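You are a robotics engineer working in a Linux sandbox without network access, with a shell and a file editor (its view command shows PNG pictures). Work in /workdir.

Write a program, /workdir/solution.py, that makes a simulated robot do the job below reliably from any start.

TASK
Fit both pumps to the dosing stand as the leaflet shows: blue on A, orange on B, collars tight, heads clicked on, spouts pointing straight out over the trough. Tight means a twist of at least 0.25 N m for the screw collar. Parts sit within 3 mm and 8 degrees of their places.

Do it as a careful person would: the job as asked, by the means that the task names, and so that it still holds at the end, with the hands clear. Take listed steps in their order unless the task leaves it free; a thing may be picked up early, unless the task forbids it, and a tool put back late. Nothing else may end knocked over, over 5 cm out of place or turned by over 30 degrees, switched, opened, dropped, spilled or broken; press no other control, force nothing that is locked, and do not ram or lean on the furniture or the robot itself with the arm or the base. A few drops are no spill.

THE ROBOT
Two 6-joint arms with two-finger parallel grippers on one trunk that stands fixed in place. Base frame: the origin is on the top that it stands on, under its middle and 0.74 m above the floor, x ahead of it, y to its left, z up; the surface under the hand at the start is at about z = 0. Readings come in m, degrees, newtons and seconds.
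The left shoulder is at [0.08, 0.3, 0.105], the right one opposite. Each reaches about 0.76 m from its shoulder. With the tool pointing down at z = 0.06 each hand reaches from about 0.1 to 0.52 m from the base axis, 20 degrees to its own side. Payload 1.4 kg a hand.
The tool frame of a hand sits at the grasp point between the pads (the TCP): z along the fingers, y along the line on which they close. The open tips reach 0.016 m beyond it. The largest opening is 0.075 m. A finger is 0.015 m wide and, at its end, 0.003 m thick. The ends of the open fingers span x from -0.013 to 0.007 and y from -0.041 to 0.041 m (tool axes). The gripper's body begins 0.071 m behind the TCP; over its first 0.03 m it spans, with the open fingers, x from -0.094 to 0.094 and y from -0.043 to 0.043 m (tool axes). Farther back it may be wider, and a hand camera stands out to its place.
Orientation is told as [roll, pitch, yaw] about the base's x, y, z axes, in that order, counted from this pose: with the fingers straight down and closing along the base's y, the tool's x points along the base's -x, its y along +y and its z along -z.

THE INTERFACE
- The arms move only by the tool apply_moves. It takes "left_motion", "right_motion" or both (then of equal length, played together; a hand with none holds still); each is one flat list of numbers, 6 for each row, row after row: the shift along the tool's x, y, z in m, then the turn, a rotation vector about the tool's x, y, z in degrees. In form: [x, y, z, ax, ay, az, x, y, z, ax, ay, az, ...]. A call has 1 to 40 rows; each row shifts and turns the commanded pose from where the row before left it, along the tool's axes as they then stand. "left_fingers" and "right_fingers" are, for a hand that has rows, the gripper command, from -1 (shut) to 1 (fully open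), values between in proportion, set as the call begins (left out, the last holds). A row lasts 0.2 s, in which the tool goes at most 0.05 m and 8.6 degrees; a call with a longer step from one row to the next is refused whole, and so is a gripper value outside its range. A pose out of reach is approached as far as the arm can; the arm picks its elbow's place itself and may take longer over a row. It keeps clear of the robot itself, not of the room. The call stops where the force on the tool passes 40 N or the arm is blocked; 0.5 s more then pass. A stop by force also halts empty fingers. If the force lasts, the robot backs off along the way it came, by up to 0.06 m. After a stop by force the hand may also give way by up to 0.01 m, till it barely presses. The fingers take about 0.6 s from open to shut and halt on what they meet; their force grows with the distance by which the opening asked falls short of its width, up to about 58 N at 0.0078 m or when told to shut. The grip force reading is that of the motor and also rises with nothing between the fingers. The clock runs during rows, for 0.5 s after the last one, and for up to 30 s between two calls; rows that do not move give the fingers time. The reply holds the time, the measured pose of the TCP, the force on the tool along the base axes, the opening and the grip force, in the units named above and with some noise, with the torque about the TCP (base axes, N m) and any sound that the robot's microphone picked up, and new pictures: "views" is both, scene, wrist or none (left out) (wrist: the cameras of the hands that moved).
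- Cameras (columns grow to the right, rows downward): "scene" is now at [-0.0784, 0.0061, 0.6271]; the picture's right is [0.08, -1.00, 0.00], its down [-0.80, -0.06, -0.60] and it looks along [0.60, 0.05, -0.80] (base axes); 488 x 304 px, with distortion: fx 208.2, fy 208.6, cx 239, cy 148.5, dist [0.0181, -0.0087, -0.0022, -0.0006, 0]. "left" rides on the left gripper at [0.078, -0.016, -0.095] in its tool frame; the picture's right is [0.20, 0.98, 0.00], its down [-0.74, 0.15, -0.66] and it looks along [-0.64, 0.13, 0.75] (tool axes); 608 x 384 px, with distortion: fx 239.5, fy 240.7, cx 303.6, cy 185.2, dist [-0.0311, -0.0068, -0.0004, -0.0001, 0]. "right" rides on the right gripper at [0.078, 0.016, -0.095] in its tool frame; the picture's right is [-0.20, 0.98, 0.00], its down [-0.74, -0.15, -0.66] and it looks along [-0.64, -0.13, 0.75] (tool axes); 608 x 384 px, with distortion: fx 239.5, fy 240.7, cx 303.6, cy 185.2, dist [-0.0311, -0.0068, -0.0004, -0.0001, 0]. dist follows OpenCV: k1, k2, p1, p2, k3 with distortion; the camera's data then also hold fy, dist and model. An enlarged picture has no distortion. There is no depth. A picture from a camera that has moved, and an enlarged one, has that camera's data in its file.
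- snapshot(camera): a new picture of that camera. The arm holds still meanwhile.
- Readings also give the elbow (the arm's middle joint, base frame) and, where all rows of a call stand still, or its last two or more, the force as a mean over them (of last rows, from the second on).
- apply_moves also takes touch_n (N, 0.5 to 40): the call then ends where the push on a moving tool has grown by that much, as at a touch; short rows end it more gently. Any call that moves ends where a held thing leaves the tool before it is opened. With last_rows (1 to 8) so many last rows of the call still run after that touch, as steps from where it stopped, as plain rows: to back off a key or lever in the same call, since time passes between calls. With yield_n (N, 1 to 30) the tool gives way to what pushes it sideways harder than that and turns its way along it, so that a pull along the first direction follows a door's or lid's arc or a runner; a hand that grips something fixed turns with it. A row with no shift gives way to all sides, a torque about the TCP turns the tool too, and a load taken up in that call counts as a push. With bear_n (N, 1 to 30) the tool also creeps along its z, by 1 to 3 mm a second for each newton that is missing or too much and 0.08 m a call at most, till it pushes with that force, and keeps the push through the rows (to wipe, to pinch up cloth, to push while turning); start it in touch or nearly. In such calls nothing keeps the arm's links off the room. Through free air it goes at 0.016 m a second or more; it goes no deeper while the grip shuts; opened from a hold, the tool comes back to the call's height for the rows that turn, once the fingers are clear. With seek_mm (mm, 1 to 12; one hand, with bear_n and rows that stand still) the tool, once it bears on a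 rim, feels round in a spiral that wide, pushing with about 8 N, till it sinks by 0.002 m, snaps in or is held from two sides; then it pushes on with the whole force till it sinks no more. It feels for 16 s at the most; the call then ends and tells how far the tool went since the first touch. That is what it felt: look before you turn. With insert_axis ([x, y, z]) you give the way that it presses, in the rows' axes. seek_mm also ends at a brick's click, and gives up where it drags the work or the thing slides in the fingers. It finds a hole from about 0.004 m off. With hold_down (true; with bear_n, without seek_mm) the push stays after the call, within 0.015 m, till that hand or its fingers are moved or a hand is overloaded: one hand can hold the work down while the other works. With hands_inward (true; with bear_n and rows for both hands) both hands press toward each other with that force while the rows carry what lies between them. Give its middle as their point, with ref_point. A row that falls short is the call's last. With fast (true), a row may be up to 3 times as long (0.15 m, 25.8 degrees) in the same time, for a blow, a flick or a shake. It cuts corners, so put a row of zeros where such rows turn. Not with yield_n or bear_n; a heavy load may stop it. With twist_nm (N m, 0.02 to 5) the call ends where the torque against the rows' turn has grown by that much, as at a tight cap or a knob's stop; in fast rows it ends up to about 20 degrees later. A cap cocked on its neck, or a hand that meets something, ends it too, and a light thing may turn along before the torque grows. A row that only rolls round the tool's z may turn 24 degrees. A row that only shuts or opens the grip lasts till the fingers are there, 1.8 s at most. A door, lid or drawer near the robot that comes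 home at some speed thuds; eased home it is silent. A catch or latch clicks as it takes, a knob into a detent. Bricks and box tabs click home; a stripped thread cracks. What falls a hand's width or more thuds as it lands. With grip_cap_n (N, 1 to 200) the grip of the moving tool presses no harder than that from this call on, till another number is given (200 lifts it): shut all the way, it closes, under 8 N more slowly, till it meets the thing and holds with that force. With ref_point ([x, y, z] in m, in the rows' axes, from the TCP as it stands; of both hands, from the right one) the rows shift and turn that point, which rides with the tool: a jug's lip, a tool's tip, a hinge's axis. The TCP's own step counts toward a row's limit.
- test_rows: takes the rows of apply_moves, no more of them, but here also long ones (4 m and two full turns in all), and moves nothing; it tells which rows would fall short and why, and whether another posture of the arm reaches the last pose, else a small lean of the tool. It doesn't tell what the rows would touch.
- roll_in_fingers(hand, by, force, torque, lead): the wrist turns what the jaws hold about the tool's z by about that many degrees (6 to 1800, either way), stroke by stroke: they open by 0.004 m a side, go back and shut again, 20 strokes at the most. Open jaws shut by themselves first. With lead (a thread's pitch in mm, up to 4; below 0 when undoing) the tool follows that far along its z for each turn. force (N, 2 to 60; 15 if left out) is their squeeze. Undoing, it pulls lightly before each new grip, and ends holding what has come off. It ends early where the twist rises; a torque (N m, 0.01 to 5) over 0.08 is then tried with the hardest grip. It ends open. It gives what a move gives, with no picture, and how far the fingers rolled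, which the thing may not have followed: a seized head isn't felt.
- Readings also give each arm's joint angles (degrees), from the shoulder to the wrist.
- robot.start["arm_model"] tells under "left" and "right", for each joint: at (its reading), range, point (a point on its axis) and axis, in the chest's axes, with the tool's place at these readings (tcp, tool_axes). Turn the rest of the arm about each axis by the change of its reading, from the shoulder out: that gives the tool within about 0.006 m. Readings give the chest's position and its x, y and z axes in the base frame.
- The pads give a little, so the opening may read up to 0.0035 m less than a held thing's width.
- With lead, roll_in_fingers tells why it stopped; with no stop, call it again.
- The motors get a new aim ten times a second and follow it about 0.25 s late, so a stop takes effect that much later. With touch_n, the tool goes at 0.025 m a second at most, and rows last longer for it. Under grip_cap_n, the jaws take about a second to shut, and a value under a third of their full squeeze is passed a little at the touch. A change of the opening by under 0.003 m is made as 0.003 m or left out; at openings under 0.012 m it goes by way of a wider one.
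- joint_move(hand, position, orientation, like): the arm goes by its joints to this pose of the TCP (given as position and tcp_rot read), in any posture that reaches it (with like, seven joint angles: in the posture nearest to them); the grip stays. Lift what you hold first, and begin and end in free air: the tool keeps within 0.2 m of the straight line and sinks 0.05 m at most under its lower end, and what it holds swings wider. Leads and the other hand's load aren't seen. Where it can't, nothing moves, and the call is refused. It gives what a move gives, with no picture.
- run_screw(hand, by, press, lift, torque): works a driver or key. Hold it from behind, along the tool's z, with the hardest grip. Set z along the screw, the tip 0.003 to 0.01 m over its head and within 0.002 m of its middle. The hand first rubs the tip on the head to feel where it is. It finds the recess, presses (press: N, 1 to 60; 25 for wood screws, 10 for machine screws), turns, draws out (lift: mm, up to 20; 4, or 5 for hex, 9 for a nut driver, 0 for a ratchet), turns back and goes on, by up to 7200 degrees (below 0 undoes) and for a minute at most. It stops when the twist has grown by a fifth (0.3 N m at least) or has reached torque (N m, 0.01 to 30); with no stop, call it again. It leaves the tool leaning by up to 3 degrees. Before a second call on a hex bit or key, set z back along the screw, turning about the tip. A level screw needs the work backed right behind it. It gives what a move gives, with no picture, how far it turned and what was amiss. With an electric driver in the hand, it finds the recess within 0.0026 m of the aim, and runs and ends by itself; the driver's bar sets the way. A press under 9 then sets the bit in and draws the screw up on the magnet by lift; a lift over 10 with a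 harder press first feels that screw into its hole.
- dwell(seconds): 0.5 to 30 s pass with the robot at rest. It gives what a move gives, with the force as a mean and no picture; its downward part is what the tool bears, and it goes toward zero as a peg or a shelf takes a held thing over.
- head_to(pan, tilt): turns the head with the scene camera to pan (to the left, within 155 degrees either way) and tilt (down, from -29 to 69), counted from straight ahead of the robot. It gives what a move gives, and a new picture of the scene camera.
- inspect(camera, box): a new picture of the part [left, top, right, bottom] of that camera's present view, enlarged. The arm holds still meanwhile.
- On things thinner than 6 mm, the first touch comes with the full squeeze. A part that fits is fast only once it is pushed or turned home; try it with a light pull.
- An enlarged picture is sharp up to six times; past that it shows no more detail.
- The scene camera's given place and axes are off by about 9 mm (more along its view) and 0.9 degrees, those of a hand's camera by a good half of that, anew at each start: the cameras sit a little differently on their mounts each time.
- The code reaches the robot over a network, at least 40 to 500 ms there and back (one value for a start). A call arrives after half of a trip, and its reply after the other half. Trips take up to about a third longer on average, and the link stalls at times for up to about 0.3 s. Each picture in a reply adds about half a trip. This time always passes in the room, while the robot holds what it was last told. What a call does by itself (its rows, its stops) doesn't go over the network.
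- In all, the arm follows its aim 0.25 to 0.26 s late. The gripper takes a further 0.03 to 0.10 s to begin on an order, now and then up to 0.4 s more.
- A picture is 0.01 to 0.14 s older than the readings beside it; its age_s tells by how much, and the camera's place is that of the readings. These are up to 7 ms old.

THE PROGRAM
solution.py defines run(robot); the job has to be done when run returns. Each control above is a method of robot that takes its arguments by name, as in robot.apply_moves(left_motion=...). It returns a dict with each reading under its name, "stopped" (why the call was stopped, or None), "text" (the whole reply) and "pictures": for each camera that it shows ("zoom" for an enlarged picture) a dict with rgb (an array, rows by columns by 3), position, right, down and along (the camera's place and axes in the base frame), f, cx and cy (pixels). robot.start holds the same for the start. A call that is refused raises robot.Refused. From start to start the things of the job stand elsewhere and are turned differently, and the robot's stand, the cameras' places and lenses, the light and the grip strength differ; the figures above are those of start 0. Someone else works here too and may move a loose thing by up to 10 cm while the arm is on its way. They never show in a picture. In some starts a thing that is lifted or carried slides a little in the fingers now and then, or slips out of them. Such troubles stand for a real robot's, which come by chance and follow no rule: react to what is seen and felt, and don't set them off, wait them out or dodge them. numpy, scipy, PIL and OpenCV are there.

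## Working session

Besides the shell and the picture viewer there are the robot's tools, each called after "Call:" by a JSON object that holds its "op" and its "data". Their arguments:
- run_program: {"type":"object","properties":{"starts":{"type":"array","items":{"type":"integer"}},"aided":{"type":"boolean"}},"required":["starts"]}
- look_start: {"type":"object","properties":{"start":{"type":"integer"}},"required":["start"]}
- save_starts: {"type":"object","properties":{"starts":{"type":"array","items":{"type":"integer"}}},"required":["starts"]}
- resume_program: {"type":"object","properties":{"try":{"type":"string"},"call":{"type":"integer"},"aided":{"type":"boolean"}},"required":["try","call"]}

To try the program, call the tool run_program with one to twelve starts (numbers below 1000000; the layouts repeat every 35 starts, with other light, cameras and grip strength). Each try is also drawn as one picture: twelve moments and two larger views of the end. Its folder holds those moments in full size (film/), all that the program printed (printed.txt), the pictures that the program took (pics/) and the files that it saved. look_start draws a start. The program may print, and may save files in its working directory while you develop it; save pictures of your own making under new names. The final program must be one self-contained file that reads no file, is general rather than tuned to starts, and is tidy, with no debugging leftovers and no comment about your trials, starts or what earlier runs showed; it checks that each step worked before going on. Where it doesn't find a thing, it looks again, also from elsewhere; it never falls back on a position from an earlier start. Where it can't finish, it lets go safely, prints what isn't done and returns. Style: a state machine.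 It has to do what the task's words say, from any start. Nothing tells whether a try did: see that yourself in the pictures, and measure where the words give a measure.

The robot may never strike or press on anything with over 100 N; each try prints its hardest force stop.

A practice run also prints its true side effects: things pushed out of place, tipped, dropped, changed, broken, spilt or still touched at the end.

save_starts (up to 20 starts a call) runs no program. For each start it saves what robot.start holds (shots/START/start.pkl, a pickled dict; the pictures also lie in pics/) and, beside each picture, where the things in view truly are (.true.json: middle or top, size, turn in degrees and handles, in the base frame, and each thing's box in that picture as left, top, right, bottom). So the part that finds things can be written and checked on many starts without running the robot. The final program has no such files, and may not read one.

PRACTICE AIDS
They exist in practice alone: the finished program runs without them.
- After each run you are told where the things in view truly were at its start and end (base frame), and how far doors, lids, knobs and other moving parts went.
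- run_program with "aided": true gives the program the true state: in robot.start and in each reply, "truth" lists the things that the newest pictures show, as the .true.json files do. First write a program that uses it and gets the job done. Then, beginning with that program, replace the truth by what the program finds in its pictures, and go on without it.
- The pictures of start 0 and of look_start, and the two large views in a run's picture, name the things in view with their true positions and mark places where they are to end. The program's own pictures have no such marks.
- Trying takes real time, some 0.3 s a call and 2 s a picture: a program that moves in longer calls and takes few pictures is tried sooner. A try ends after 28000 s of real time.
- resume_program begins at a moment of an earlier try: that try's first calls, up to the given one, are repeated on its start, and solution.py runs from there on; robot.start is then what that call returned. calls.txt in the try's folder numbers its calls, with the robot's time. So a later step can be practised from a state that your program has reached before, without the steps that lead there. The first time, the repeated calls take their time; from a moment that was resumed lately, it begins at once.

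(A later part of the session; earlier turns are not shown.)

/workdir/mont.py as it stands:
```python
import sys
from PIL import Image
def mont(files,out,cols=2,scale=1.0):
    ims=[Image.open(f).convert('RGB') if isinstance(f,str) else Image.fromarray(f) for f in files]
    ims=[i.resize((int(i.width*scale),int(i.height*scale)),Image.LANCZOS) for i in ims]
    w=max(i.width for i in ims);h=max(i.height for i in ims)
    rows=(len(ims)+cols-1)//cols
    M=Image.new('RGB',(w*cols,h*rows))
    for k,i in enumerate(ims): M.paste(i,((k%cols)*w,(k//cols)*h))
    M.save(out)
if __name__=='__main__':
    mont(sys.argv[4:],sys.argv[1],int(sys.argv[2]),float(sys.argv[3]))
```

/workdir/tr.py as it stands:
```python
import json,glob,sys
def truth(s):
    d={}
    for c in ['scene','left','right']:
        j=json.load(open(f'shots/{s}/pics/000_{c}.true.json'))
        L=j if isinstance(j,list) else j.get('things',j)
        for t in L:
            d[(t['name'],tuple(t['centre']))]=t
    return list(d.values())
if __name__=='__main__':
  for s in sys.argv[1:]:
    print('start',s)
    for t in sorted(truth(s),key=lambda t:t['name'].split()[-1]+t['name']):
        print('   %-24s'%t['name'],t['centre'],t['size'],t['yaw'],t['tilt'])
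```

View /workdir/v/a.png

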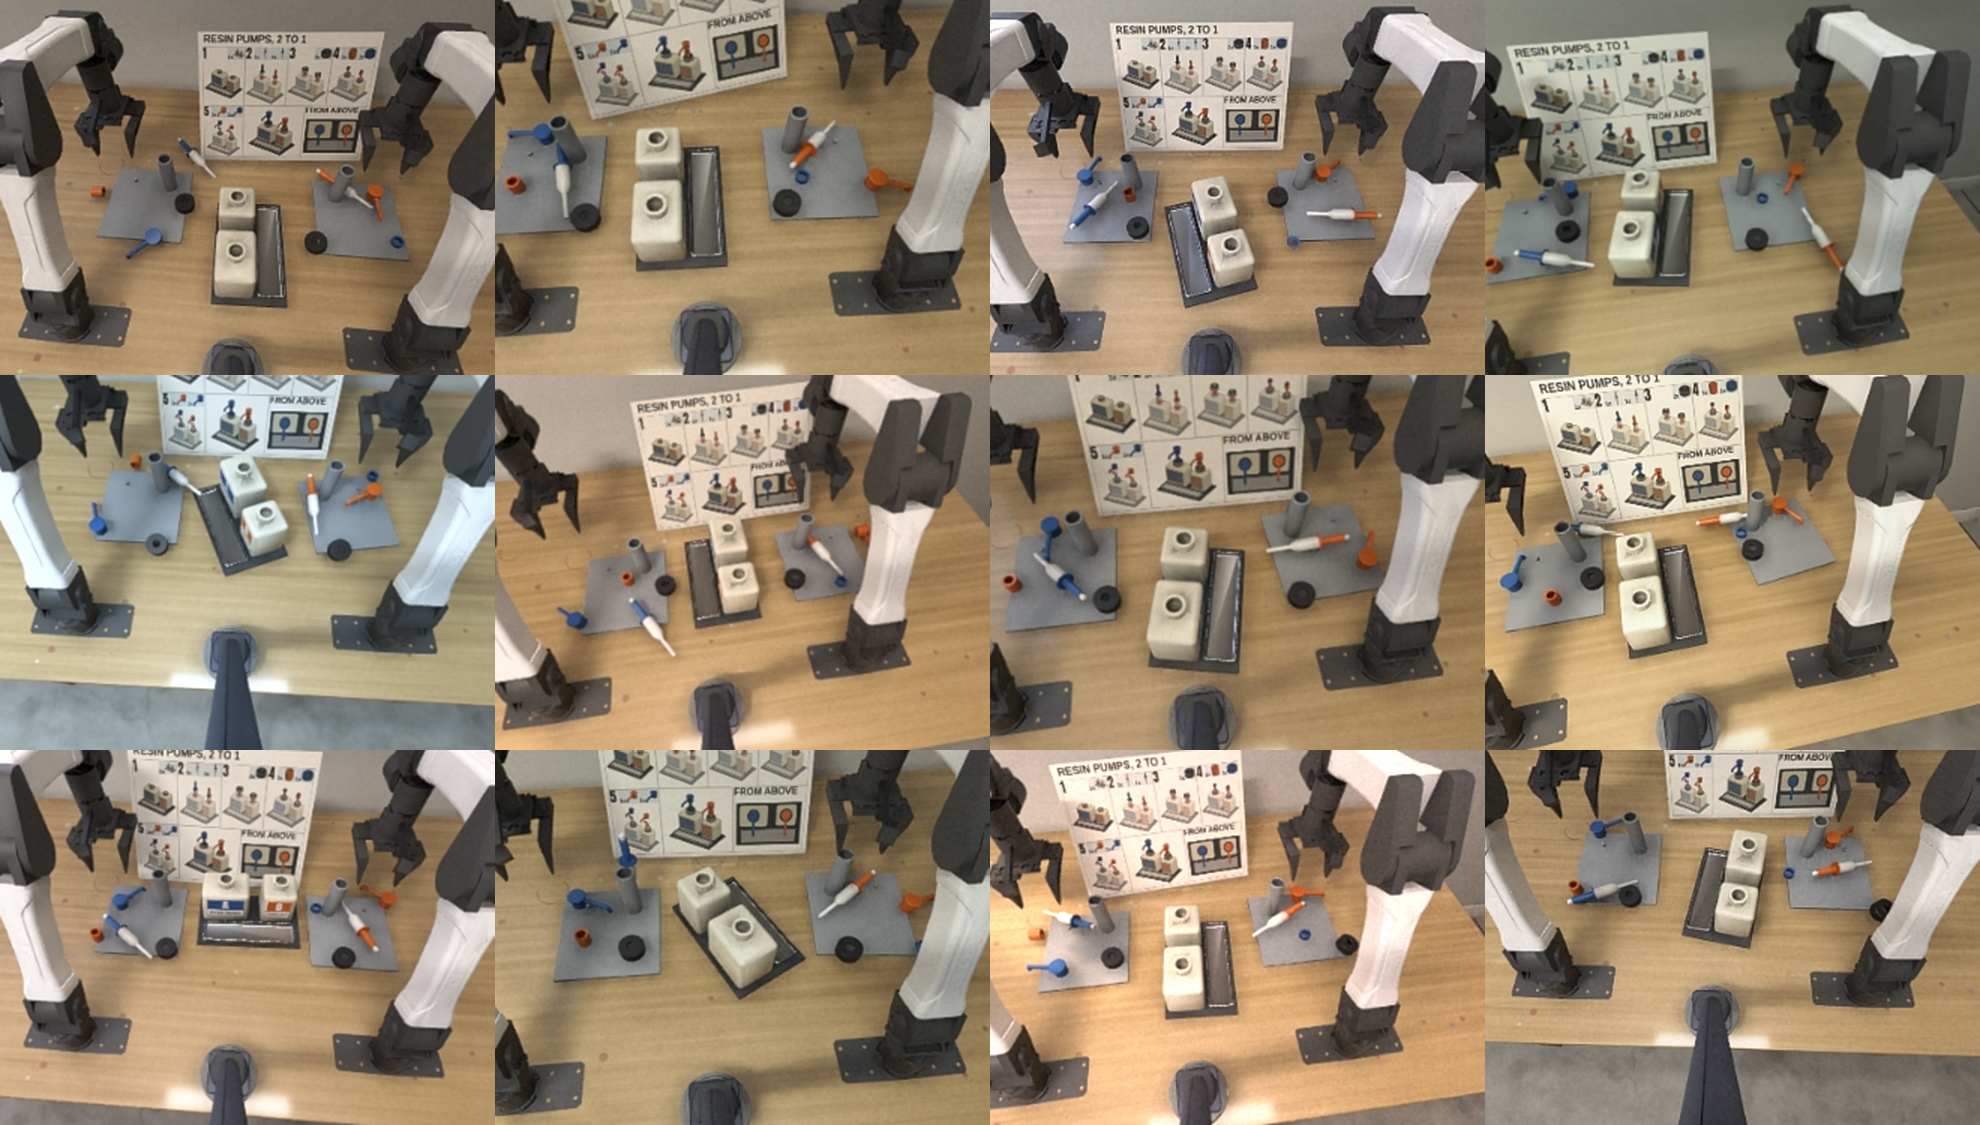

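```bash
cd /workdir; python3 -c "
from tr import truth
import pickle
names=['dosing stand','blue pump barrel','orange pump barrel','screw collar','blue stroke ring','orange stroke ring','blue pump head','orange pump head','first pump parts board','second pump parts board','pump leaflet']
for n in names:
    print(n)
    out=[]
    for s in range(20):
        for t in truth(s):
            if t['name']==n: out.append('%2d:(%4d %4d %2d) y%4d t%3d'%(s,*[round(c*1000) for c in t['centre']],t['yaw'],t['tilt']))
    for i in range(0,len(out),4): print('  '+' | '.join(out[i:i+4]))
for s in range(0,20,2):
    d=pickle.load(open(f'shots/{s}/start.pkl','rb'))
    print(s,d['head pan, tilt'],d['left_position'],d['right_position'],d['chest position'],[ (c,p['rgb'].shape[:2],p['f'],p.get('model')) for c,p in d['pictures'].items()],d['pictures']['scene']['position'])
print({k:v for k,v in d['pictures']['left'].items() if k!='rgb'}, d.keys())
"
```

```text
dosing stand
   0:( 237  -20 57) y   2 t  0 |  1:( 233   37 57) y   0 t  0 |  2:( 230    6 57) y-166 t  0 |  3:( 309   39 57) y  -9 t  0
   4:( 306   -5 57) y-157 t  0 |  5:( 289  -48 57) y-179 t  0 |  6:( 202  -19 57) y -12 t  0 |  7:( 259   15 57) y   1 t  0
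   8:( 355  -27 57) y -88 t  0 |  9:( 319  -65 57) y  28 t  0 | 10:( 262  -27 57) y  -4 t  0 | 11:( 272  -26 57) y 170 t  0
  12:( 270    8 57) y  -2 t  0 | 13:( 237  -76 57) y  16 t  0 | 14:( 336  -32 57) y -90 t  0 | 15:( 278  -31 57) y-162 t  0
  16:( 334    0 57) y-175 t  0 | 17:( 347   23 57) y -95 t  0 | 18:( 294 -146 57) y-161 t  0 | 19:( 275   23 57) y 150 t  0
blue pump barrel
   0:( 485  128 14) y -41 t 83 |  1:( 288  245 22) y 100 t 83 |  2:( 330  261 22) y-121 t 83 |  3:( 267  242 22) y 163 t 83
   4:( 414  145 24) y 141 t 89 |  5:( 181  114 20) y 121 t 78 |  6:( 282  230 22) y -47 t 83 |  7:( 457  154 14) y 178 t 83
   8:( 278  247 22) y 142 t 83 |  9:( 418  125 90) y -61 t  3 | 10:( 418  270 22) y -32 t 83 | 11:( 261  245 22) y-154 t 83
  12:( 422  179 22) y  -8 t 83 | 13:( 252  278 20) y -55 t 78 | 14:( 357  141 22) y-108 t 83 | 15:( 427  166 22) y -15 t 83
  16:( 445  133 20) y-150 t 78 | 17:( 299  214 22) y  44 t 83 | 18:( 362   55 22) y-126 t 83 | 19:( 375  255 22) y 128 t 83
orange pump barrel
   0:( 409 -241 22) y 143 t 83 |  1:( 339 -217 22) y-130 t 83 |  2:( 291 -300 22) y -15 t 83 |  3:( 235 -305 19) y -77 t 97
   4:( 352 -178 22) y  95 t 83 |  5:( 316 -301 22) y 113 t 83 |  6:( 292 -234 22) y  -1 t 83 |  7:( 425 -168 20) y-168 t 99
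   8:( 346 -282 22) y -71 t 83 |  9:( 379 -295 22) y  33 t 83 | 10:( 354 -229 22) y  30 t 83 | 11:( 339 -294 22) y-160 t 83
  12:( 276 -252 22) y-139 t 83 | 13:( 244 -371 22) y  14 t 83 | 14:( 448 -267 20) y -92 t 78 | 15:( 419 -236 22) y   0 t 83
  16:( 355 -197 22) y 136 t 83 | 17:( 285 -210 22) y  49 t 83 | 18:( 240 -466 20) y 172 t 78 | 19:( 451 -153 19) y  49 t 96
screw collar
   0:( 336  135 18) y -13 t  0 |  0:( 260 -163 16) y 165 t 16 |  1:( 207  198 18) y -47 t  0 |  1:( 217 -149 18) y  88 t  0
   2:( 267  158 18) y-102 t  0 |  2:( 345 -161 16) y  97 t 15 |  3:( 331  225 18) y 179 t  0 |  3:( 253 -169 18) y 116 t  0
   4:( 230  171 16) y -77 t 15 |  4:( 235 -227 17) y  38 t 20 |  5:( 278   81 18) y -21 t  0 |  5:( 248 -218 18) y  41 t  0
   6:( 224  143 18) y -24 t  0 |  6:( 189 -198 18) y-171 t  0 |  7:( 321  149 18) y -43 t  0 |  7:( 325 -199 18) y 179 t  0
   8:( 254  155 18) y -64 t  0 |  8:( 258 -239 18) y-121 t  0 |  9:( 290  130 18) y -90 t  0 |  9:( 254 -266 18) y -89 t  0
  10:( 298  162 18) y-127 t  0 | 10:( 266 -370 16) y-164 t 15 | 11:( 252  186 18) y-179 t  0 | 11:( 234 -369 14) y 102 t 11
  12:( 278  163 18) y  87 t  0 | 12:( 270 -179 18) y-176 t  0 | 13:( 180  143 17) y-101 t 18 | 13:( 200 -310 18) y  27 t  0
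  14:( 265  235 18) y-116 t  0 | 14:( 314 -250 18) y 155 t  0 | 15:( 275  141 18) y  95 t  0 | 15:( 231 -295 18) y 122 t  0
  16:( 272  254 18) y  94 t  0 | 16:( 281 -242 18) y  75 t  0 | 17:( 304  312 18) y-153 t  0 | 17:( 313 -320 16) y-106 t 14
  18:( 432   48 18) y  82 t  0 | 18:( 323 -341 18) y   8 t  0 | 19:( 292  224 18) y -87 t  0 | 19:( 250 -313 15) y -99 t 13
blue stroke ring
   0:( 278 -339 14) y 139 t  0 |  1:( 271 -185 14) y  48 t  0 |  2:( 230 -180 11) y-115 t 28 |  3:( 359 -209 14) y 176 t  0
   4:( 448 -331 14) y -92 t  0 |  5:( 227 -323 14) y  84 t  0 |  6:( 383 -229 14) y-118 t  0 |  7:( 380 -188 14) y-158 t  0
   8:( 395 -191 14) y 102 t  0 |  9:( 250 -403 13) y -63 t 38 | 10:( 307 -282 14) y-128 t  0 | 11:( 327 -172 14) y-141 t  0
  12:( 330 -256 14) y-172 t  0 | 13:( 336 -406 11) y  70 t 28 | 14:( 258 -328 14) y  -2 t  0 | 15:( 245 -362 14) y -76 t  0
  16:( 312 -180 14) y 115 t  0 | 17:( 235 -283 12) y-166 t 31 | 18:( 315 -404 14) y 151 t  0 | 19:( 257 -139 14) y 131 t  0
orange stroke ring
   0:( 355  351 13) y   5 t 90 |  1:( 276  327 22) y-133 t  0 |  2:( 353  188 22) y 171 t  0 |  3:( 270  359 22) y  98 t  0
   4:( 468  260 13) y -90 t 90 |  5:( 306  167 22) y -54 t  0 |  6:( 276  311 22) y -19 t  0 |  7:( 288  226 22) y 101 t  0
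   8:( 276  318 22) y -21 t  0 |  9:( 317  220 22) y  38 t  0 | 10:( 388  344 13) y 179 t 90 | 11:( 269  310 22) y -88 t  0
  12:( 267  346 13) y 171 t 90 | 13:( 248  163 22) y  36 t  0 | 14:( 264  344 13) y-178 t 90 | 15:( 361  350 13) y-170 t 90
  16:( 291  315 22) y-107 t  0 | 17:( 260  383 17) y  65 t 21 | 18:( 280  200 22) y -93 t  0 | 19:( 322  392 13) y-171 t 90
blue pump head
   0:( 223  206 17) y-137 t 16 |  1:( 386  321 22) y 175 t  0 |  2:( 433  293 22) y  72 t  0 |  3:( 436  257 22) y-172 t  0
   4:( 290  317 22) y 113 t  0 |  5:( 235  294 16) y 141 t 13 |  6:( 365  253 22) y -94 t  0 |  7:( 367  305 22) y  79 t  0
   8:( 392  267 22) y  47 t  0 |  9:( 398  213 22) y -23 t  0 | 10:( 288  301 22) y 170 t  0 | 11:( 447  262 22) y  31 t  0
  12:( 382  310 22) y-172 t  0 | 13:( 413  195 16) y  87 t 11 | 14:( 396  317 16) y -46 t  3 | 15:( 294  281 22) y-176 t  0
  16:( 380  266 22) y-134 t  0 | 17:( 434  310 22) y-179 t  0 | 18:( 231   76 22) y -53 t  0 | 19:( 274  286 22) y -98 t  0
orange pump head
   0:( 373 -311 22) y -89 t  0 |  1:( 247 -338 17) y -10 t 11 |  2:( 425 -299 22) y  40 t  0 |  3:( 396 -290 22) y-126 t  0
   4:( 379 -295 22) y-152 t  0 |  5:( 334 -428 12) y -36 t 83 |  6:( 267 -346 22) y  62 t  0 |  7:( 413 -311 22) y -56 t  0
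   8:( 440 -342 22) y 141 t  0 |  9:( 354 -436 16) y  19 t 11 | 10:( 423 -321 22) y  -6 t  0 | 11:( 433 -301 22) y  36 t  0
  12:( 353 -348 22) y 176 t  0 | 13:( 340 -319 22) y 102 t  0 | 14:( 352 -347 22) y  -5 t  0 | 15:( 386 -395 12) y  36 t 83
  16:( 268 -379 15) y  61 t 22 | 17:( 405 -300 22) y  98 t  0 | 18:( 430 -435 25) y -84 t 17 | 19:( 423 -307 22) y -76 t  0
first pump parts board
   0:( 340  225 55) y -90 t  0 |  1:( 290  275 55) y -90 t  0 |  2:( 340  225 55) y -90 t  0 |  3:( 342  282 55) y -89 t  0
   4:( 340  225 55) y -90 t  0 |  5:( 290  175 55) y -90 t  0 |  6:( 290  225 55) y -90 t  0 |  7:( 340  225 55) y -90 t  0
   8:( 340  225 55) y -90 t  0 |  9:( 340  175 55) y -90 t  0 | 10:( 340  225 55) y -90 t  0 | 11:( 339  226 55) y -89 t  0
  12:( 340  225 55) y -90 t  0 | 13:( 286  182 55) y -89 t  0 | 14:( 340  225 55) y -90 t  0 | 15:( 330  225 55) y -84 t  0
  16:( 340  225 55) y -90 t  0 | 17:( 340  275 55) y -90 t  0 | 18:( 340  125 55) y -90 t  0 | 19:( 340  272 55) y -87 t  0
second pump parts board
   0:( 340 -265 55) y -90 t  0 |  1:( 290 -216 55) y -91 t  0 |  2:( 336 -267 55) y -89 t  0 |  3:( 340 -215 55) y -90 t  0
   4:( 345 -260 55) y -81 t  0 |  5:( 298 -303 55) y -89 t  0 |  6:( 286 -263 55) y -87 t  0 |  7:( 354 -271 55) y -83 t  0
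   8:( 340 -265 55) y -90 t  0 |  9:( 347 -313 55) y -95 t  0 | 10:( 340 -265 55) y -90 t  0 | 11:( 340 -265 55) y -90 t  0
  12:( 340 -269 55) y -97 t  0 | 13:( 293 -304 55) y -90 t  0 | 14:( 340 -265 55) y -90 t  0 | 15:( 325 -270 55) y -86 t  0
  16:( 341 -265 55) y -93 t  0 | 17:( 340 -215 55) y -90 t  0 | 18:( 340 -365 55) y -90 t  0 | 19:( 345 -211 55) y -89 t  0
pump leaflet
   0:( 600  -85 133) y -86 t  0 |  1:( 574   32 133) y -76 t  0 |  2:( 606   12 133) y -90 t  0 |  3:( 587   87 133) y -89 t  0
   4:( 602  -14 133) y -90 t  0 |  5:( 558 -112 133) y -89 t  0 |  6:( 517  -45 133) y -91 t  0 |  7:( 575  -20 133) y -90 t  0
   8:( 560   54 133) y -91 t  0 |  9:( 619  -35 133) y -93 t  0 | 10:( 603   30 133) y -85 t  0 | 11:( 598  -87 133) y -88 t  0
  12:( 592   -1 133) y -93 t  0 | 13:( 567 -115 133) y -74 t  0 | 14:( 605   -3 133) y -92 t  0 | 15:( 618   34 133) y -97 t  0
  16:( 617   26 133) y -97 t  0 | 17:( 602   26 133) y -86 t  0 | 18:( 601 -200 133) y -88 t  0 | 19:( 574   39 133) y -89 t  0
0 [4.3, 52.9] [0.3973, 0.2957, 0.1153] [0.3973, -0.2957, 0.1206] [0.0001, -0.0001, 0.1049] [('scene', (304, 488), 208.2, 'radial'), ('right', (384, 608), 239.5, 'radial'), ('left', (384, 608), 239.5, 'radial')] [-0.0784  0.0061  0.6271]
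2 [-1.4, 54.1] [0.3985, 0.2961, 0.1223] [0.395, -0.2955, 0.1231] [-0.0001, -0.0001, 0.1049] [('scene', (304, 488), 211.8, 'radial'), ('right', (384, 608), 239.5, 'radial'), ('left', (384, 608), 239.5, 'radial')] [-0.0795 -0.002   0.6254]
4 [2.8, 65.3] [0.3965, 0.2961, 0.1153] [0.3978, -0.2962, 0.1206] [-0.0001, 0.0, 0.1048] [('scene', (304, 488), 204.7, 'radial'), ('right', (384, 608), 239.5, 'radial'), ('left', (384, 608), 239.5, 'radial')] [-0.0943  0.0033  0.6111]
6 [-6.2, 59.1] [0.3978, 0.296, 0.1083] [0.3974, -0.2956, 0.1205] [-0.0001, -0.0, 0.105] [('scene', (304, 488), 255.3, 'radial'), ('right', (384, 608), 239.5, 'radial'), ('left', (384, 608), 239.5, 'radial')] [-0.0862 -0.008   0.6187]
8 [4.0, 58.8] [0.3976, 0.2956, 0.1153] [0.3973, -0.2959, 0.1207] [0.0001, -0.0002, 0.105] [('scene', (304, 488), 205.6, 'radial'), ('right', (384, 608), 239.5, 'radial'), ('left', (384, 608), 239.5, 'radial')] [-0.0856  0.0052  0.619 ]
10 [-7.9, 56.9] [0.3986, 0.2956, 0.1148] [0.3974, -0.2959, 0.1208] [-0.0001, -0.0002, 0.1049] [('scene', (304, 488), 208.7, 'radial'), ('right', (384, 608), 239.5, 'radial'), ('left', (384, 608), 239.5, 'radial')] [-0.0837 -0.0105  0.6215]
12 [-3.5, 53.7] [0.3986, 0.2959, 0.1166] [0.3969, -0.296, 0.1213] [-0.0001, -0.0, 0.105] [('scene', (304, 488), 199.6, 'radial'), ('right', (384, 608), 239.5, 'radial'), ('left', (384, 608), 239.5, 'radial')] [-0.0791 -0.0049  0.6261]
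14 [11.8, 44.7] [0.3979, 0.2956, 0.116] [0.397, -0.2962, 0.1217] [0.0001, 0.0, 0.105] [('scene', (304, 488), 198.1, 'radial'), ('right', (384, 608), 239.5, 'radial'), ('left', (384, 608), 239.5, 'radial')] [-0.0705  0.0187  0.6386]
16 [-11.7, 50.8] [0.3963, 0.2961, 0.1183] [0.3966, -0.2964, 0.1217] [0.0001, -0.0001, 0.1049] [('scene', (304, 488), 206.3, 'radial'), ('right', (384, 608), 239.5, 'radial'), ('left', (384, 608), 239.5, 'radial')] [-0.0773 -0.0172  0.6302]
18 [-22.6, 62.0] [0.3976, 0.296, 0.1231] [0.3964, -0.2958, 0.1286] [0.0001, -0.0001, 0.1051] [('scene', (304, 488), 219.2, 'radial'), ('right', (384, 608), 239.5, 'radial'), ('left', (384, 608), 239.5, 'radial')] [-0.095  -0.027   0.6151]
{'position': array([0.3217, 0.2792, 0.2197]), 'right': array([-0.2036,  0.979 , -0.0027]), 'down': array([0.7463, 0.157 , 0.6468]), 'along': array([ 0.6337,  0.1297, -0.7626]), 'f': 239.5, 'cx': 303.6, 'cy': 185.2, 'fy': 240.7, 'dist': array([-0.0311, -0.0068, -0.0004, -0.0001,  0.    ]), 'model': 'radial', 'age_s': 0.016} dict_keys(['stopped', 'text', 'time_s', 'left_position', 'left_tcp_rot', 'left_ft_force', 'left_moment', 'left_width', 'left_grasp_force', 'left_joint angles', 'left_elbow', 'right_position', 'right_tcp_rot', 'right_ft_force', 'right_moment', 'right_width', 'right_grasp_force', 'right_joint angles', 'right_elbow', 'chest position', 'chest axes', 'head pan, tilt', 'pictures', 'arm_model'])
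```

View /workdir/v/b.png

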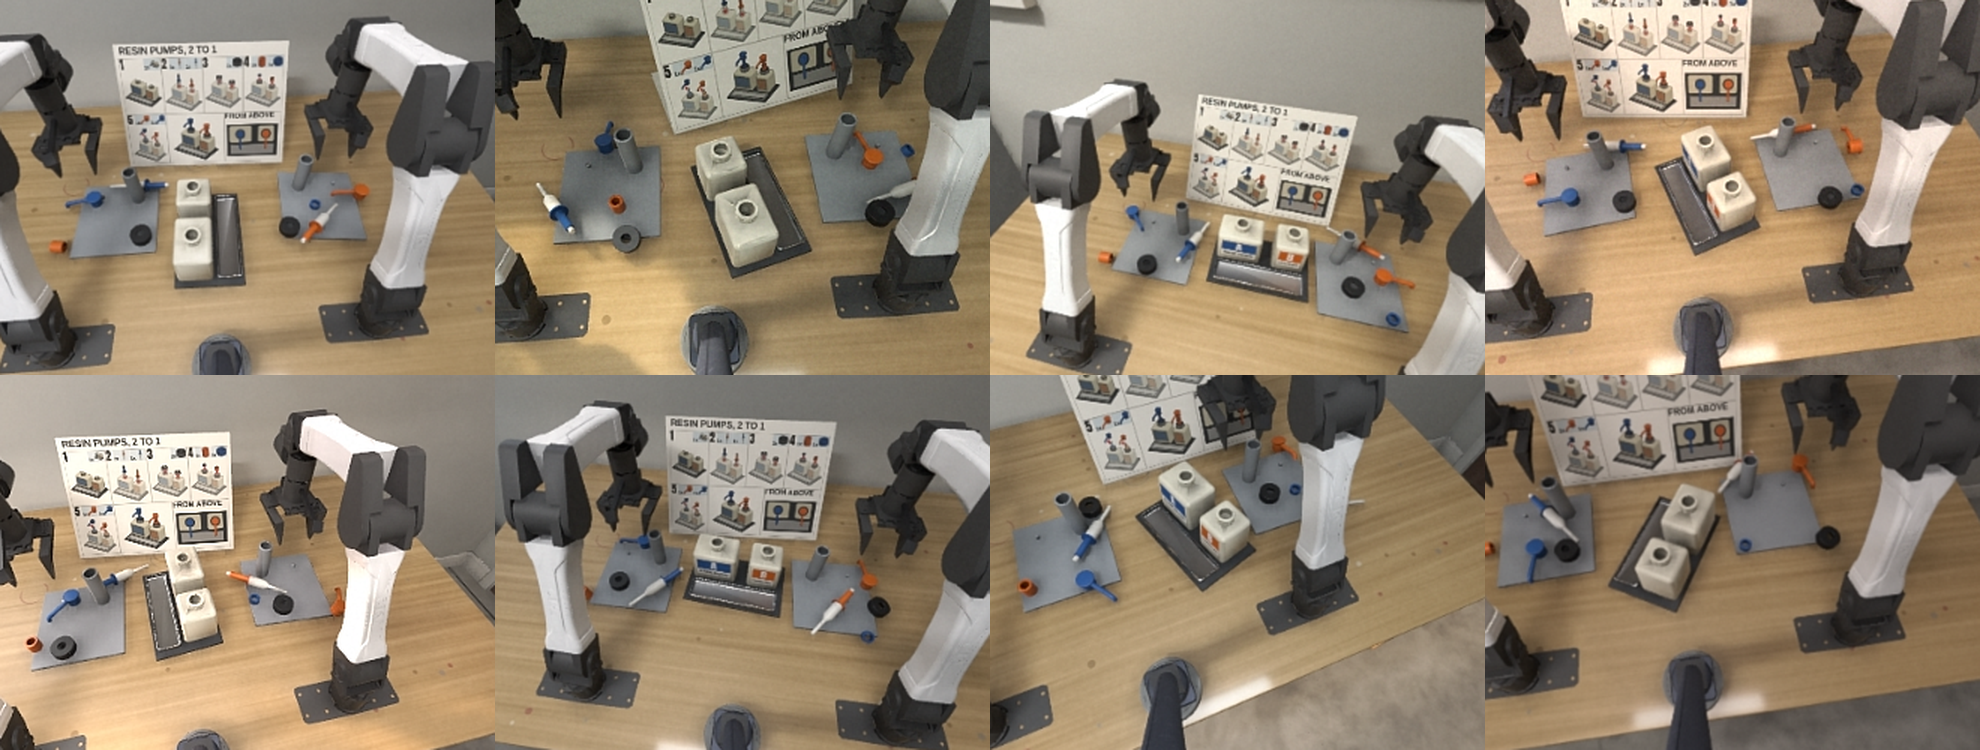

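```bash
cd /workdir
cat > kin.py <<'E'
import numpy as np
from scipy.spatial.transform import Rotation as Rot
R0=np.diag([-1.,1,-1])
def rv(v): return Rot.from_rotvec(v).as_matrix()
def T(R=None,p=None):
    M=np.eye(4)
    if R is not None: M[:3,:3]=R
    if p is not None: M[:3,3]=p
    return M
def pose(p,rpy): return T(Rot.from_euler('xyz',rpy,degrees=True).as_matrix()@R0,p)
def rpy(M): return Rot.from_matrix(M[:3,:3]@R0).as_euler('xyz',degrees=True)
def read(r,h): return pose(r[h+'_position'],r[h+'_tcp_rot'])
def fk(model,q,chest=(0,0,0.105)):
    M=T(None,chest)
    for a,p,ax,qq in zip(model['at'],model['point'],model['axis'],q):
        R=rv(np.array(ax)*np.radians(qq-a)); M=M@T(R,np.array(p)-R@p)
    return M@T(np.array(model['tool_axes']).T,model['tcp'])
def rows(A,B,step=0.03,ang=7):
    D=np.linalg.inv(A)@B; w=Rot.from_matrix(D[:3,:3]).as_rotvec()
    n=int(max(1,np.ceil(np.linalg.norm(D[:3,3])/step),np.ceil(np.degrees(np.linalg.norm(w))/ang)))
    out=[]
    for i in range(n):
        out+=list(rv(w*i/n).T@D[:3,3]/n)+list(np.degrees(w)/n)
    return [float(x) for x in out]
E
cat > solution.py <<'E'
import sys,os,time
print(os.getcwd(), os.listdir('.'), os.cpu_count())
sys.path.insert(0,'/workdir')
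from kin import *
def short(r,h): return ' '.join(str(r[k]) for k in ['time_s',h+'_position',h+'_tcp_rot',h+'_ft_force',h+'_moment',h+'_joint angles','stopped'])
def run(robot):
    s=robot.start
    h='left'
    def mv(rws,**k):
        t=time.time()
        r=robot.apply_moves(left_motion=rws,**k); print(rws[:6],len(rws)//6,short(r,h),'%.2f'%(time.time()-t), np.round((fk(s['arm_model'][h],r[h+'_joint angles'])[:3,3]-r[h+'_position'])*1000,1)); return r
    r=mv([0]*6); print(r['text'])
    mv([0]*6)
    mv([0,0,0,0,0,0]*5)
    mv([0.02,0,-0.01,0,0,0]*3)
    mv([0]*6)
    for i in range(6): mv([0.001,0,0,0,0,0])
    for i in range(8): mv([-0.001,0,0,0,0,0])
    for i in range(6): mv([0,0.001,0,0,0,0])
    for i in range(8): mv([0,-0.001,0,0,0,0])
    for i in range(8): mv([0,0,0.001,0,0,0])
    for i in range(8): mv([0,0,-0.001,0,0,0])
    print(robot.test_rows(left_motion=[0,0,-0.02,0,0,0]*5))
    r=robot.joint_move(hand='left',position=[0.3,0.2,0.25],orientation=[0,-40,-30]);print(r['text'])
    mv([0]*6)
E
```

```text
(no output)
```

Call:
{"op": "run_program", "data": {"starts": [0]}}

```text
start 0: the program ran to its end; ended at 51 s after 52 calls; force stops 0; side effects: none; picture: runs/003_start0/film.png
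truly, at the start (base frame, m): dosing stand middle [0.237, -0.02, 0.057], turned 2.0 degrees; blue pump barrel middle [0.485, 0.128, 0.014], turned -41.0 degrees; blue stroke ring middle [0.278, -0.339, 0.014], turned 139.0 degrees; orange pump barrel middle [0.409, -0.241, 0.022], turned 143.0 degrees; orange stroke ring middle [0.355, 0.351, 0.013], turned 5.0 degrees; screw collar middle [0.336, 0.135, 0.018], turned -13.0 degrees; blue pump head middle [0.223, 0.206, 0.017], turned -137.0 degrees; screw collar middle [0.26, -0.163, 0.016], turned 165.0 degrees; orange pump head middle [0.373, -0.311, 0.022], turned -89.0 degrees; second pump parts board middle [0.34, -0.265, 0.055], turned -90.0 degrees; first pump parts board middle [0.34, 0.225, 0.055], turned -90.0 degrees; pump leaflet middle [0.6, -0.085, 0.133], turned -86.0 degrees
truly, at the end (base frame, m): dosing stand middle [0.237, -0.02, 0.057], turned 2.0 degrees; blue pump barrel middle [0.485, 0.128, 0.014], turned -41.0 degrees; blue stroke ring middle [0.278, -0.339, 0.014], turned 139.0 degrees; orange pump barrel middle [0.409, -0.241, 0.022], turned 143.0 degrees; orange stroke ring middle [0.355, 0.351, 0.013], turned 5.0 degrees; screw collar middle [0.336, 0.135, 0.018], turned -13.0 degrees; blue pump head middle [0.223, 0.206, 0.017], turned -137.0 degrees; screw collar middle [0.26, -0.163, 0.016], turned 165.0 degrees; orange pump head middle [0.373, -0.311, 0.022], turned -89.0 degrees; second pump parts board middle [0.34, -0.265, 0.055], turned -90.0 degrees; first pump parts board middle [0.34, 0.225, 0.055], turned -90.0 degrees; pump leaflet middle [0.6, -0.085, 0.133], turned -86.0 degrees
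 43.0 [0.3389, 0.2946, 0.1412] [-0.3, 0.7, -0.2] [-2.7, 0.7, -1.7] [0.0, -0.02, 0.01] [0.8, 11.8, 0.0, 88.0, 80.9, 89.7, 0.6] None 0.98 [-0.2  0.2 -0. ]
[0, 0, -0.001, 0, 0, 0] 1 44.0 [0.3387, 0.2951, 0.1419] [-0.3, 0.7, -0.1] [-2.6, 0.3, -2.0] [-0.04, -0.04, 0.03] [0.7, 11.8, 0.0, 87.8, 81.0, 89.7, 0.6] None 0.96 [0.4 0.2 0.1]
[0, 0, -0.001, 0, 0, 0] 1 45.0 [0.3391, 0.2945, 0.1425] [-0.3, 0.6, -0.1] [-3.1, -0.3, -1.5] [0.01, -0.05, 0.0] [0.8, 11.8, 0.0, 87.6, 81.2, 89.7, 0.6] None 0.93 [-0.1  0.3  0.3]
[0, 0, -0.001, 0, 0, 0] 1 46.0 [0.3385, 0.2949, 0.1437] [-0.3, 0.7, -0.1] [-4.0, 1.1, -3.6] [0.03, -0.01, -0.02] [0.8, 11.8, 0.0, 87.4, 81.4, 89.7, 0.6] None 1.00 [ 0.4 -0.1  0. ]
[0, 0, -0.001, 0, 0, 0] 1 47.0 [0.3383, 0.2947, 0.1446] [-0.3, 0.7, -0.1] [-1.6, 1.0, -1.8] [-0.03, 0.01, -0.05] [0.8, 11.8, 0.0, 87.3, 81.7, 89.7, 0.7] None 1.49 [-0.3  0.1 -0.3]
[0, 0, -0.001, 0, 0, 0] 1 48.0 [0.3383, 0.2947, 0.146] [-0.3, 0.7, -0.1] [-3.0, 0.0, -2.7] [-0.02, -0.01, -0.05] [0.8, 11.8, 0.0, 86.9, 82.0, 89.7, 0.7] None 0.89 [0.  0.1 0. ]
{'stopped': None, 'text': 'left hand would fall short: row 2, 3, 4, 5 (row 2: joint 4 at its end (1 is at the shoulder); short by 0.016 m and 0.0 degrees; no clear posture reaches the last pose from here; it does with the tool turned by [21.0, -21.0, 0.0] degrees about the base axes)', 'left hand would fall short': 'row 2, 3, 4, 5 (row 2: joint 4 at its end (1 is at the shoulder); short by 0.016 m and 0.0 degrees; no clear posture reaches the last pose from here; it does with the tool turned by [21.0, -21.0, 0.0] degrees about the base axes)', 'pictures': {}}
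time_s: 49.6
left_position: [0.3001, 0.2013, 0.2513]
left_tcp_rot: [0.0, -40.0, -29.5]
left_ft_force: [2.0, -1.0, 4.6]
left_moment: [0.02, 0.09, 0.08]
left_width: 0.0749
left_grasp_force: 0.0
left_joint angles: [19.6, -23.1, 0.0, 99.4, 64.1, 83.7, -7.6]
left_elbow: [-0.019, 0.3282, 0.348]
right_position: [0.3973, -0.2954, 0.1206]
right_tcp_rot: [0.4, 1.6, 0.1]
right_ft_force: [0.3, -0.4, 1.2]
right_moment: [-0.01, 0.01, 0.0]
right_width: 0.0749
right_grasp_force: 0.1
right_joint angles: [0.5, 26.2, 0.0, 73.5, 81.9, 89.6, 0.5]
right_elbow: [0.1971, -0.299, 0.3419]
chest position: [0.0001, -0.0001, 0.1049]
chest axes: [[1.0, 0.0001, 0.0], [-0.0001, 1.0, 0.0], [0.0, 0.0, 1.0]]
head pan, tilt: [4.3, 52.9]
[0, 0, 0, 0, 0, 0] 1 50.5 [0.3003, 0.2013, 0.2504] [0.1, -39.9, -29.6] [0.0, -0.1, 1.0] [0.03, 0.03, 0.01] [19.6, -23.1, 0.0, 99.6, 64.0, 83.7, -7.7] None 0.75 [ 0.2 -0.   0.2]
```

```bash
cd /workdir; cat runs/002*/printed.txt | sed 's/, /,/g'
```

```text
cat: 'runs/002*/printed.txt': No such file or directory
```

```bash
cd /workdir; ls runs; cat runs/003*/printed.txt | sed 's/, /,/g' | grep -v '^right\|^left\|^chest\|^head' | head -48 | cut -c1-170 | awk '{print $1,$3,$4,$5,$6,$8}'; head -1 runs/003*/printed.txt
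```

```text
001_start0
003_start0
/workdir/runs/003_start0 2    
[0,0,0,0,0,0] 0.8 [0.3973,0.2954,0.1153] [-0.3,0.8,-0.1] [-0.2,0.2,0.7] [0.5,25.2,0.0,76.0,79.5,89.7,0.5]
time_s:     
[0,0,0,0,0,0] 1.8 [0.3973,0.2954,0.1153] [-0.3,0.8,-0.1] [0.7,0.1,0.4] [0.5,25.2,0.0,76.0,79.5,89.7,0.5]
[0,0,0,0,0,0] 3.5 [0.3973,0.2954,0.1153] [-0.3,0.8,-0.1] [0.4,-0.1,0.1] [0.5,25.2,0.0,76.0,79.5,89.7,0.5]
[0.02,0,-0.01,0,0,0] 4.9 [0.3394,0.2962,0.1446] [-0.3,0.8,-0.1] [4.6,0.2,0.9] [0.5,12.1,0.0,86.8,81.9,89.7,0.4]
[0,0,0,0,0,0] 5.8 [0.3393,0.2962,0.1445] [-0.3,0.8,-0.1] [3.9,-0.2,1.3] [0.5,12.2,0.0,86.8,81.9,89.7,0.5]
[0.001,0,0,0,0,0] 6.8 [0.3378,0.2958,0.1448] [-0.3,0.8,-0.1] [4.0,0.2,1.3] [0.6,11.8,0.0,87.1,81.9,89.7,0.5]
[0.001,0,0,0,0,0] 7.7 [0.3368,0.2958,0.1444] [-0.3,1.0,-0.1] [3.1,0.4,1.4] [0.6,11.7,0.0,87.4,81.8,89.7,0.5]
[0.001,0,0,0,0,0] 8.7 [0.3367,0.2963,0.1445] [-0.3,1.0,-0.1] [3.5,-0.9,0.7] [0.5,11.7,0.0,87.4,81.9,89.7,0.4]
[0.001,0,0,0,0,0] 9.7 [0.3358,0.296,0.1447] [-0.3,1.0,-0.1] [3.3,-0.2,1.3] [0.6,11.5,0.0,87.7,81.9,89.7,0.5]
[0.001,0,0,0,0,0] 10.6 [0.3345,0.2959,0.1449] [-0.3,1.0,-0.1] [2.8,0.7,1.7] [0.6,11.2,0.0,87.9,81.9,89.7,0.5]
[0.001,0,0,0,0,0] 11.5 [0.3328,0.2964,0.1446] [-0.3,1.1,-0.1] [2.4,-0.7,0.8] [0.5,11.0,0.0,88.3,81.8,89.7,0.4]
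[-0.001,0,0,0,0,0] 12.5 [0.3327,0.2959,0.1446] [-0.3,1.2,-0.1] [0.6,-0.1,0.4] [0.6,11.0,0.0,88.3,81.9,89.7,0.5]
[-0.001,0,0,0,0,0] 13.4 [0.3327,0.2961,0.1446] [-0.3,1.2,-0.1] [-1.0,0.1,-2.0] [0.6,11.0,0.0,88.3,81.9,89.7,0.5]
[-0.001,0,0,0,0,0] 14.4 [0.3333,0.2962,0.1451] [-0.3,1.0,-0.1] [-2.4,-0.6,-2.0] [0.6,11.0,0.0,88.2,81.9,89.7,0.5]
[-0.001,0,0,0,0,0] 15.4 [0.3336,0.2962,0.1449] [-0.3,1.0,-0.1] [-2.6,0.1,-1.7] [0.5,11.0,0.0,88.2,81.8,89.7,0.5]
[-0.001,0,0,0,0,0] 16.3 [0.3356,0.2957,0.1464] [-0.3,0.6,-0.1] [-4.4,0.5,-2.8] [0.6,11.2,0.0,87.6,81.9,89.7,0.5]
[-0.001,0,0,0,0,0] 17.2 [0.3364,0.296,0.1466] [-0.3,0.6,-0.1] [-3.4,0.0,-1.8] [0.6,11.3,0.0,87.3,81.9,89.7,0.5]
[-0.001,0,0,0,0,0] 18.2 [0.3371,0.2961,0.1469] [-0.3,0.6,-0.1] [-3.6,0.0,-2.2] [0.5,11.5,0.0,87.1,82.0,89.7,0.5]
[-0.001,0,0,0,0,0] 19.1 [0.3375,0.2961,0.1461] [-0.3,0.7,-0.1] [-3.7,0.3,-1.7] [0.5,11.6,0.0,87.1,82.0,89.7,0.5]
[0,0.001,0,0,0,0] 20.1 [0.3379,0.2966,0.1464] [-0.3,0.6,0.0] [-3.8,-1.3,-2.0] [0.4,11.7,0.0,87.0,82.0,89.7,0.4]
[0,0.001,0,0,0,0] 21.0 [0.3385,0.2967,0.1465] [-0.3,0.6,0.0] [-3.5,-0.4,-1.8] [0.4,11.8,0.0,86.8,82.1,89.7,0.4]
[0,0.001,0,0,0,0] 22.0 [0.3388,0.2977,0.1466] [-0.3,0.5,0.0] [-2.0,-0.4,-0.9] [0.3,11.7,0.0,86.8,82.0,89.7,0.2]
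[0,0.001,0,0,0,0] 22.9 [0.3389,0.2985,0.1467] [-0.3,0.5,0.0] [-3.1,-1.6,-0.1] [0.1,11.8,0.0,86.7,82.0,89.7,0.1]
[0,0.001,0,0,0,0] 23.9 [0.3389,0.2997,0.1465] [-0.3,0.5,0.0] [-3.4,-0.5,-1.0] [-0.1,11.8,0.0,86.7,82.0,89.7,-0.1]
[0,0.001,0,0,0,0] 24.8 [0.3388,0.3009,0.1466] [-0.3,0.5,0.0] [-2.4,-0.8,-1.0] [-0.4,11.8,0.0,86.7,82.0,89.7,-0.3]
[0,-0.001,0,0,0,0] 25.8 [0.3388,0.3004,0.1466] [-0.3,0.5,0.0] [-2.9,0.0,-1.3] [-0.3,11.8,0.0,86.7,82.0,89.7,-0.3]
[0,-0.001,0,0,0,0] 26.7 [0.3389,0.2997,0.1468] [-0.3,0.5,-0.1] [-2.6,0.3,-1.8] [-0.1,11.8,0.0,86.7,82.0,89.7,-0.2]
[0,-0.001,0,0,0,0] 27.7 [0.3389,0.2997,0.1468] [-0.3,0.5,-0.1] [-2.0,-0.4,-1.7] [-0.1,11.8,0.0,86.7,82.0,89.7,-0.2]
[0,-0.001,0,0,0,0] 28.6 [0.3389,0.2993,0.1469] [-0.3,0.5,-0.1] [-2.4,0.1,-0.8] [0.0,11.8,0.0,86.7,82.0,89.7,-0.2]
[0,-0.001,0,0,0,0] 29.6 [0.3391,0.2987,0.1468] [-0.3,0.5,-0.1] [-2.6,0.7,-1.4] [0.1,11.8,0.0,86.7,82.0,89.7,0.0]
[0,-0.001,0,0,0,0] 30.6 [0.3392,0.297,0.1469] [-0.3,0.5,-0.1] [-2.0,1.1,0.4] [0.4,11.8,0.0,86.7,82.0,89.7,0.3]
[0,-0.001,0,0,0,0] 31.5 [0.339,0.2963,0.1468] [-0.3,0.5,-0.1] [-0.6,1.1,-0.7] [0.5,11.8,0.0,86.7,82.0,89.7,0.4]
[0,-0.001,0,0,0,0] 32.4 [0.3389,0.2955,0.1468] [-0.3,0.5,-0.1] [-1.0,0.3,-0.6] [0.6,11.8,0.0,86.7,82.0,89.7,0.5]
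[0,0,0.001,0,0,0] 33.4 [0.3392,0.2948,0.1467] [-0.3,0.4,-0.1] [-0.6,0.3,1.0] [0.8,11.8,0.0,86.7,82.0,89.7,0.6]
[0,0,0.001,0,0,0] 34.3 [0.3397,0.2949,0.1463] [-0.3,0.3,-0.1] [-0.1,0.1,1.4] [0.8,11.8,0.0,86.7,81.8,89.7,0.6]
[0,0,0.001,0,0,0] 35.2 [0.3399,0.2949,0.1462] [-0.3,0.3,-0.1] [-0.8,1.0,0.2] [0.8,11.8,0.0,86.8,81.8,89.7,0.6]
[0,0,0.001,0,0,0] 36.3 [0.339,0.2949,0.1443] [-0.3,0.5,-0.1] [1.4,0.5,0.7] [0.8,11.8,0.0,87.2,81.5,89.7,0.6]
[0,0,0.001,0,0,0] 37.2 [0.3393,0.2947,0.1436] [-0.3,0.5,-0.1] [0.7,0.1,1.5] [0.8,11.8,0.0,87.4,81.3,89.7,0.6]
[0,0,0.001,0,0,0] 38.2 [0.3398,0.2947,0.1432] [-0.3,0.4,-0.1] [1.1,0.6,2.2] [0.8,11.8,0.0,87.5,81.1,89.7,0.6]
[0,0,0.001,0,0,0] 39.2 [0.3392,0.2948,0.141] [-0.3,0.6,-0.2] [0.7,1.0,0.3] [0.8,11.8,0.0,88.0,80.8,89.7,0.6]
[0,0,0.001,0,0,0] 40.2 [0.3394,0.2947,0.14] [-0.3,0.5,-0.2] [-0.3,0.6,0.8] [0.8,11.8,0.0,88.2,80.5,89.7,0.6]
[0,0,-0.001,0,0,0] 41.1 [0.3391,0.2947,0.1401] [-0.3,0.6,-0.2] [-1.1,0.0,0.3] [0.8,11.8,0.0,88.2,80.6,89.7,0.6]
[0,0,-0.001,0,0,0] 42.1 [0.339,0.2947,0.1404] [-0.3,0.6,-0.2] [-0.1,1.3,-0.6] [0.8,11.8,0.0,88.2,80.7,89.7,0.6]
[0,0,-0.001,0,0,0] 43.0 [0.3389,0.2946,0.1412] [-0.3,0.7,-0.2] [-2.7,0.7,-1.7] [0.8,11.8,0.0,88.0,80.9,89.7,0.6]
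[0,0,-0.001,0,0,0] 44.0 [0.3387,0.2951,0.1419] [-0.3,0.7,-0.1] [-2.6,0.3,-2.0] [0.7,11.8,0.0,87.8,81.0,89.7,0.6]
[0,0,-0.001,0,0,0] 45.0 [0.3391,0.2945,0.1425] [-0.3,0.6,-0.1] [-3.1,-0.3,-1.5] [0.8,11.8,0.0,87.6,81.2,89.7,0.6]
/workdir/runs/003_start0 ['.link', 'solution.py', 'printed.txt', 'pics'] 2
```

```bash
cd /workdir; cat >> kin.py <<'E'
SIDE={'left':1.,'right':-1.}
def rx(a): c,s=np.cos(a),np.sin(a); return np.array([[1,0,0],[0,c,-s],[0,s,c]])
def ry(a): c,s=np.cos(a),np.sin(a); return np.array([[c,0,s],[0,1,0],[-s,0,c]])
def rz(a): c,s=np.cos(a),np.sin(a); return np.array([[c,-s,0],[s,c,0],[0,0,1]])
def canon(h,j):
    s=SIDE[h]; return np.radians([-s*j[0],j[1],j[3],j[4],s*(j[5]-90),s*j[6]])
P=np.array([0.02,0.105,0.264,-0.06,0.245,0.074,0.1663,0.044])
def fkc(h,q,P=P):
    M=T(rz(q[0]),[0.06,0.3*SIDE[h],0])@T(ry(q[1]),[P[0],0,P[1]])@T(ry(q[2]),[0,0,P[2]])@T(ry(q[3]-np.pi),[P[3],0,P[4]])
    M=M@T(rx(q[4]),[0,0,-P[5]])@T(rz(q[5]))@T(R0,[-P[7],0,-P[6]])
    return M
def ik(h,M):
    R=M[:3,:3]; W=M[:3,3]-R@[P[7],0,P[6]]-[0.06,0.3*SIDE[h],0]
    a1=np.arctan2(W[1],W[0]); Q=rz(-a1)@R@R0
    a5=-np.arcsin(Q[1,2]); pit=np.arctan2(Q[0,2],Q[2,2]); a6=np.arctan2(Q[1,0],Q[1,1])
    r=np.hypot(W[0],W[1])-P[0]+P[5]*np.sin(pit); z=W[2]-P[1]+P[5]*np.cos(pit)
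    l2=np.hypot(P[3],P[4]); c=(r*r+z*z-P[2]**2-l2*l2)/(2*P[2]*l2)
    if abs(c)>1: return None
    b=np.arccos(c); q2=np.arctan2(r,z)-np.arctan2(l2*np.sin(b),P[2]+l2*c); q3=b-np.arctan2(P[3],P[4])
    return np.array([a1,q2,q3,pit+np.pi-q2-q3,a5,a6])
LO=np.radians([-148,-88,2,-88,-88,-118]);HI=np.radians([148,118,175,88,88,118])
def margin(h,M):
    q=ik(h,M)
    return -99 if q is None else np.degrees(min((q-LO).min(),(HI-q).min()))
def campose(p): return T(np.array([p['right'],p['down'],p['along']]).T,p['position'])
E
python3 -c "
from kin import *
import pickle
from scipy.optimize import least_squares
D=[pickle.load(open(f'shots/{s}/start.pkl','rb')) for s in range(20)]
rng=np.random.default_rng(0)
S=[]
for d in D:
  for h in SIDE:
    m=d['arm_model'][h]
    for k in range(5):
      j=np.array(m['at'])+rng.uniform(-60,60,7); S.append((h,canon(h,j),fk(m,j)))
f=lambda P:np.concatenate([(fkc(h,q,P)-M)[:3,3] for h,q,M in S])
o=least_squares(f,P);print(o.x.round(5),np.abs(o.fun).max(), max(np.abs(fkc(h,q)-M)[:3,:3].max() for h,q,M in S))
print(np.degrees(ik('left',read(D[0],'left'))),np.degrees(ik('right',read(D[0],'right'))))
np.set_printoptions(precision=4,suppress=True)
for h in SIDE:
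  X=np.array([np.linalg.inv(read(d,h))@campose(d['pictures'][h]) for d in D]);print(X.mean(0)[:3],X.std(0).max())
print([ (d['pictures']['left']['f'],d['pictures']['left']['cx'],d['pictures']['left']['dist'][0]) for d in D[:6]])
"
```

```text
[ 0.01998  0.10501  0.26405 -0.06     0.245    0.07401  0.16629  0.044  ] 0.00014493166027099158 0.00026320790469221145
[-0.5121685  25.26386317 75.9495034  79.58392004 -0.30713891  0.51212594] [ 0.46601778 26.15614326 73.6016595  81.83889217  0.41299862 -0.46584819]
[[ 0.2031 -0.7384 -0.6431  0.0779]
 [ 0.9791  0.1531  0.1335 -0.0162]
 [-0.0001 -0.6568  0.7541 -0.0954]] 0.0010787519514936098
[[-0.2027 -0.7387 -0.6428  0.078 ]
 [ 0.9793 -0.1529 -0.1331  0.0162]
 [ 0.     -0.6565  0.7543 -0.0954]] 0.0010491104326463912
[(239.5, 303.6, np.float64(-0.0311)), (239.5, 303.6, np.float64(-0.0311)), (239.5, 303.6, np.float64(-0.0311)), (239.5, 303.6, np.float64(-0.0311)), (239.5, 303.6, np.float64(-0.0311)), (239.5, 303.6, np.float64(-0.0311))]
```

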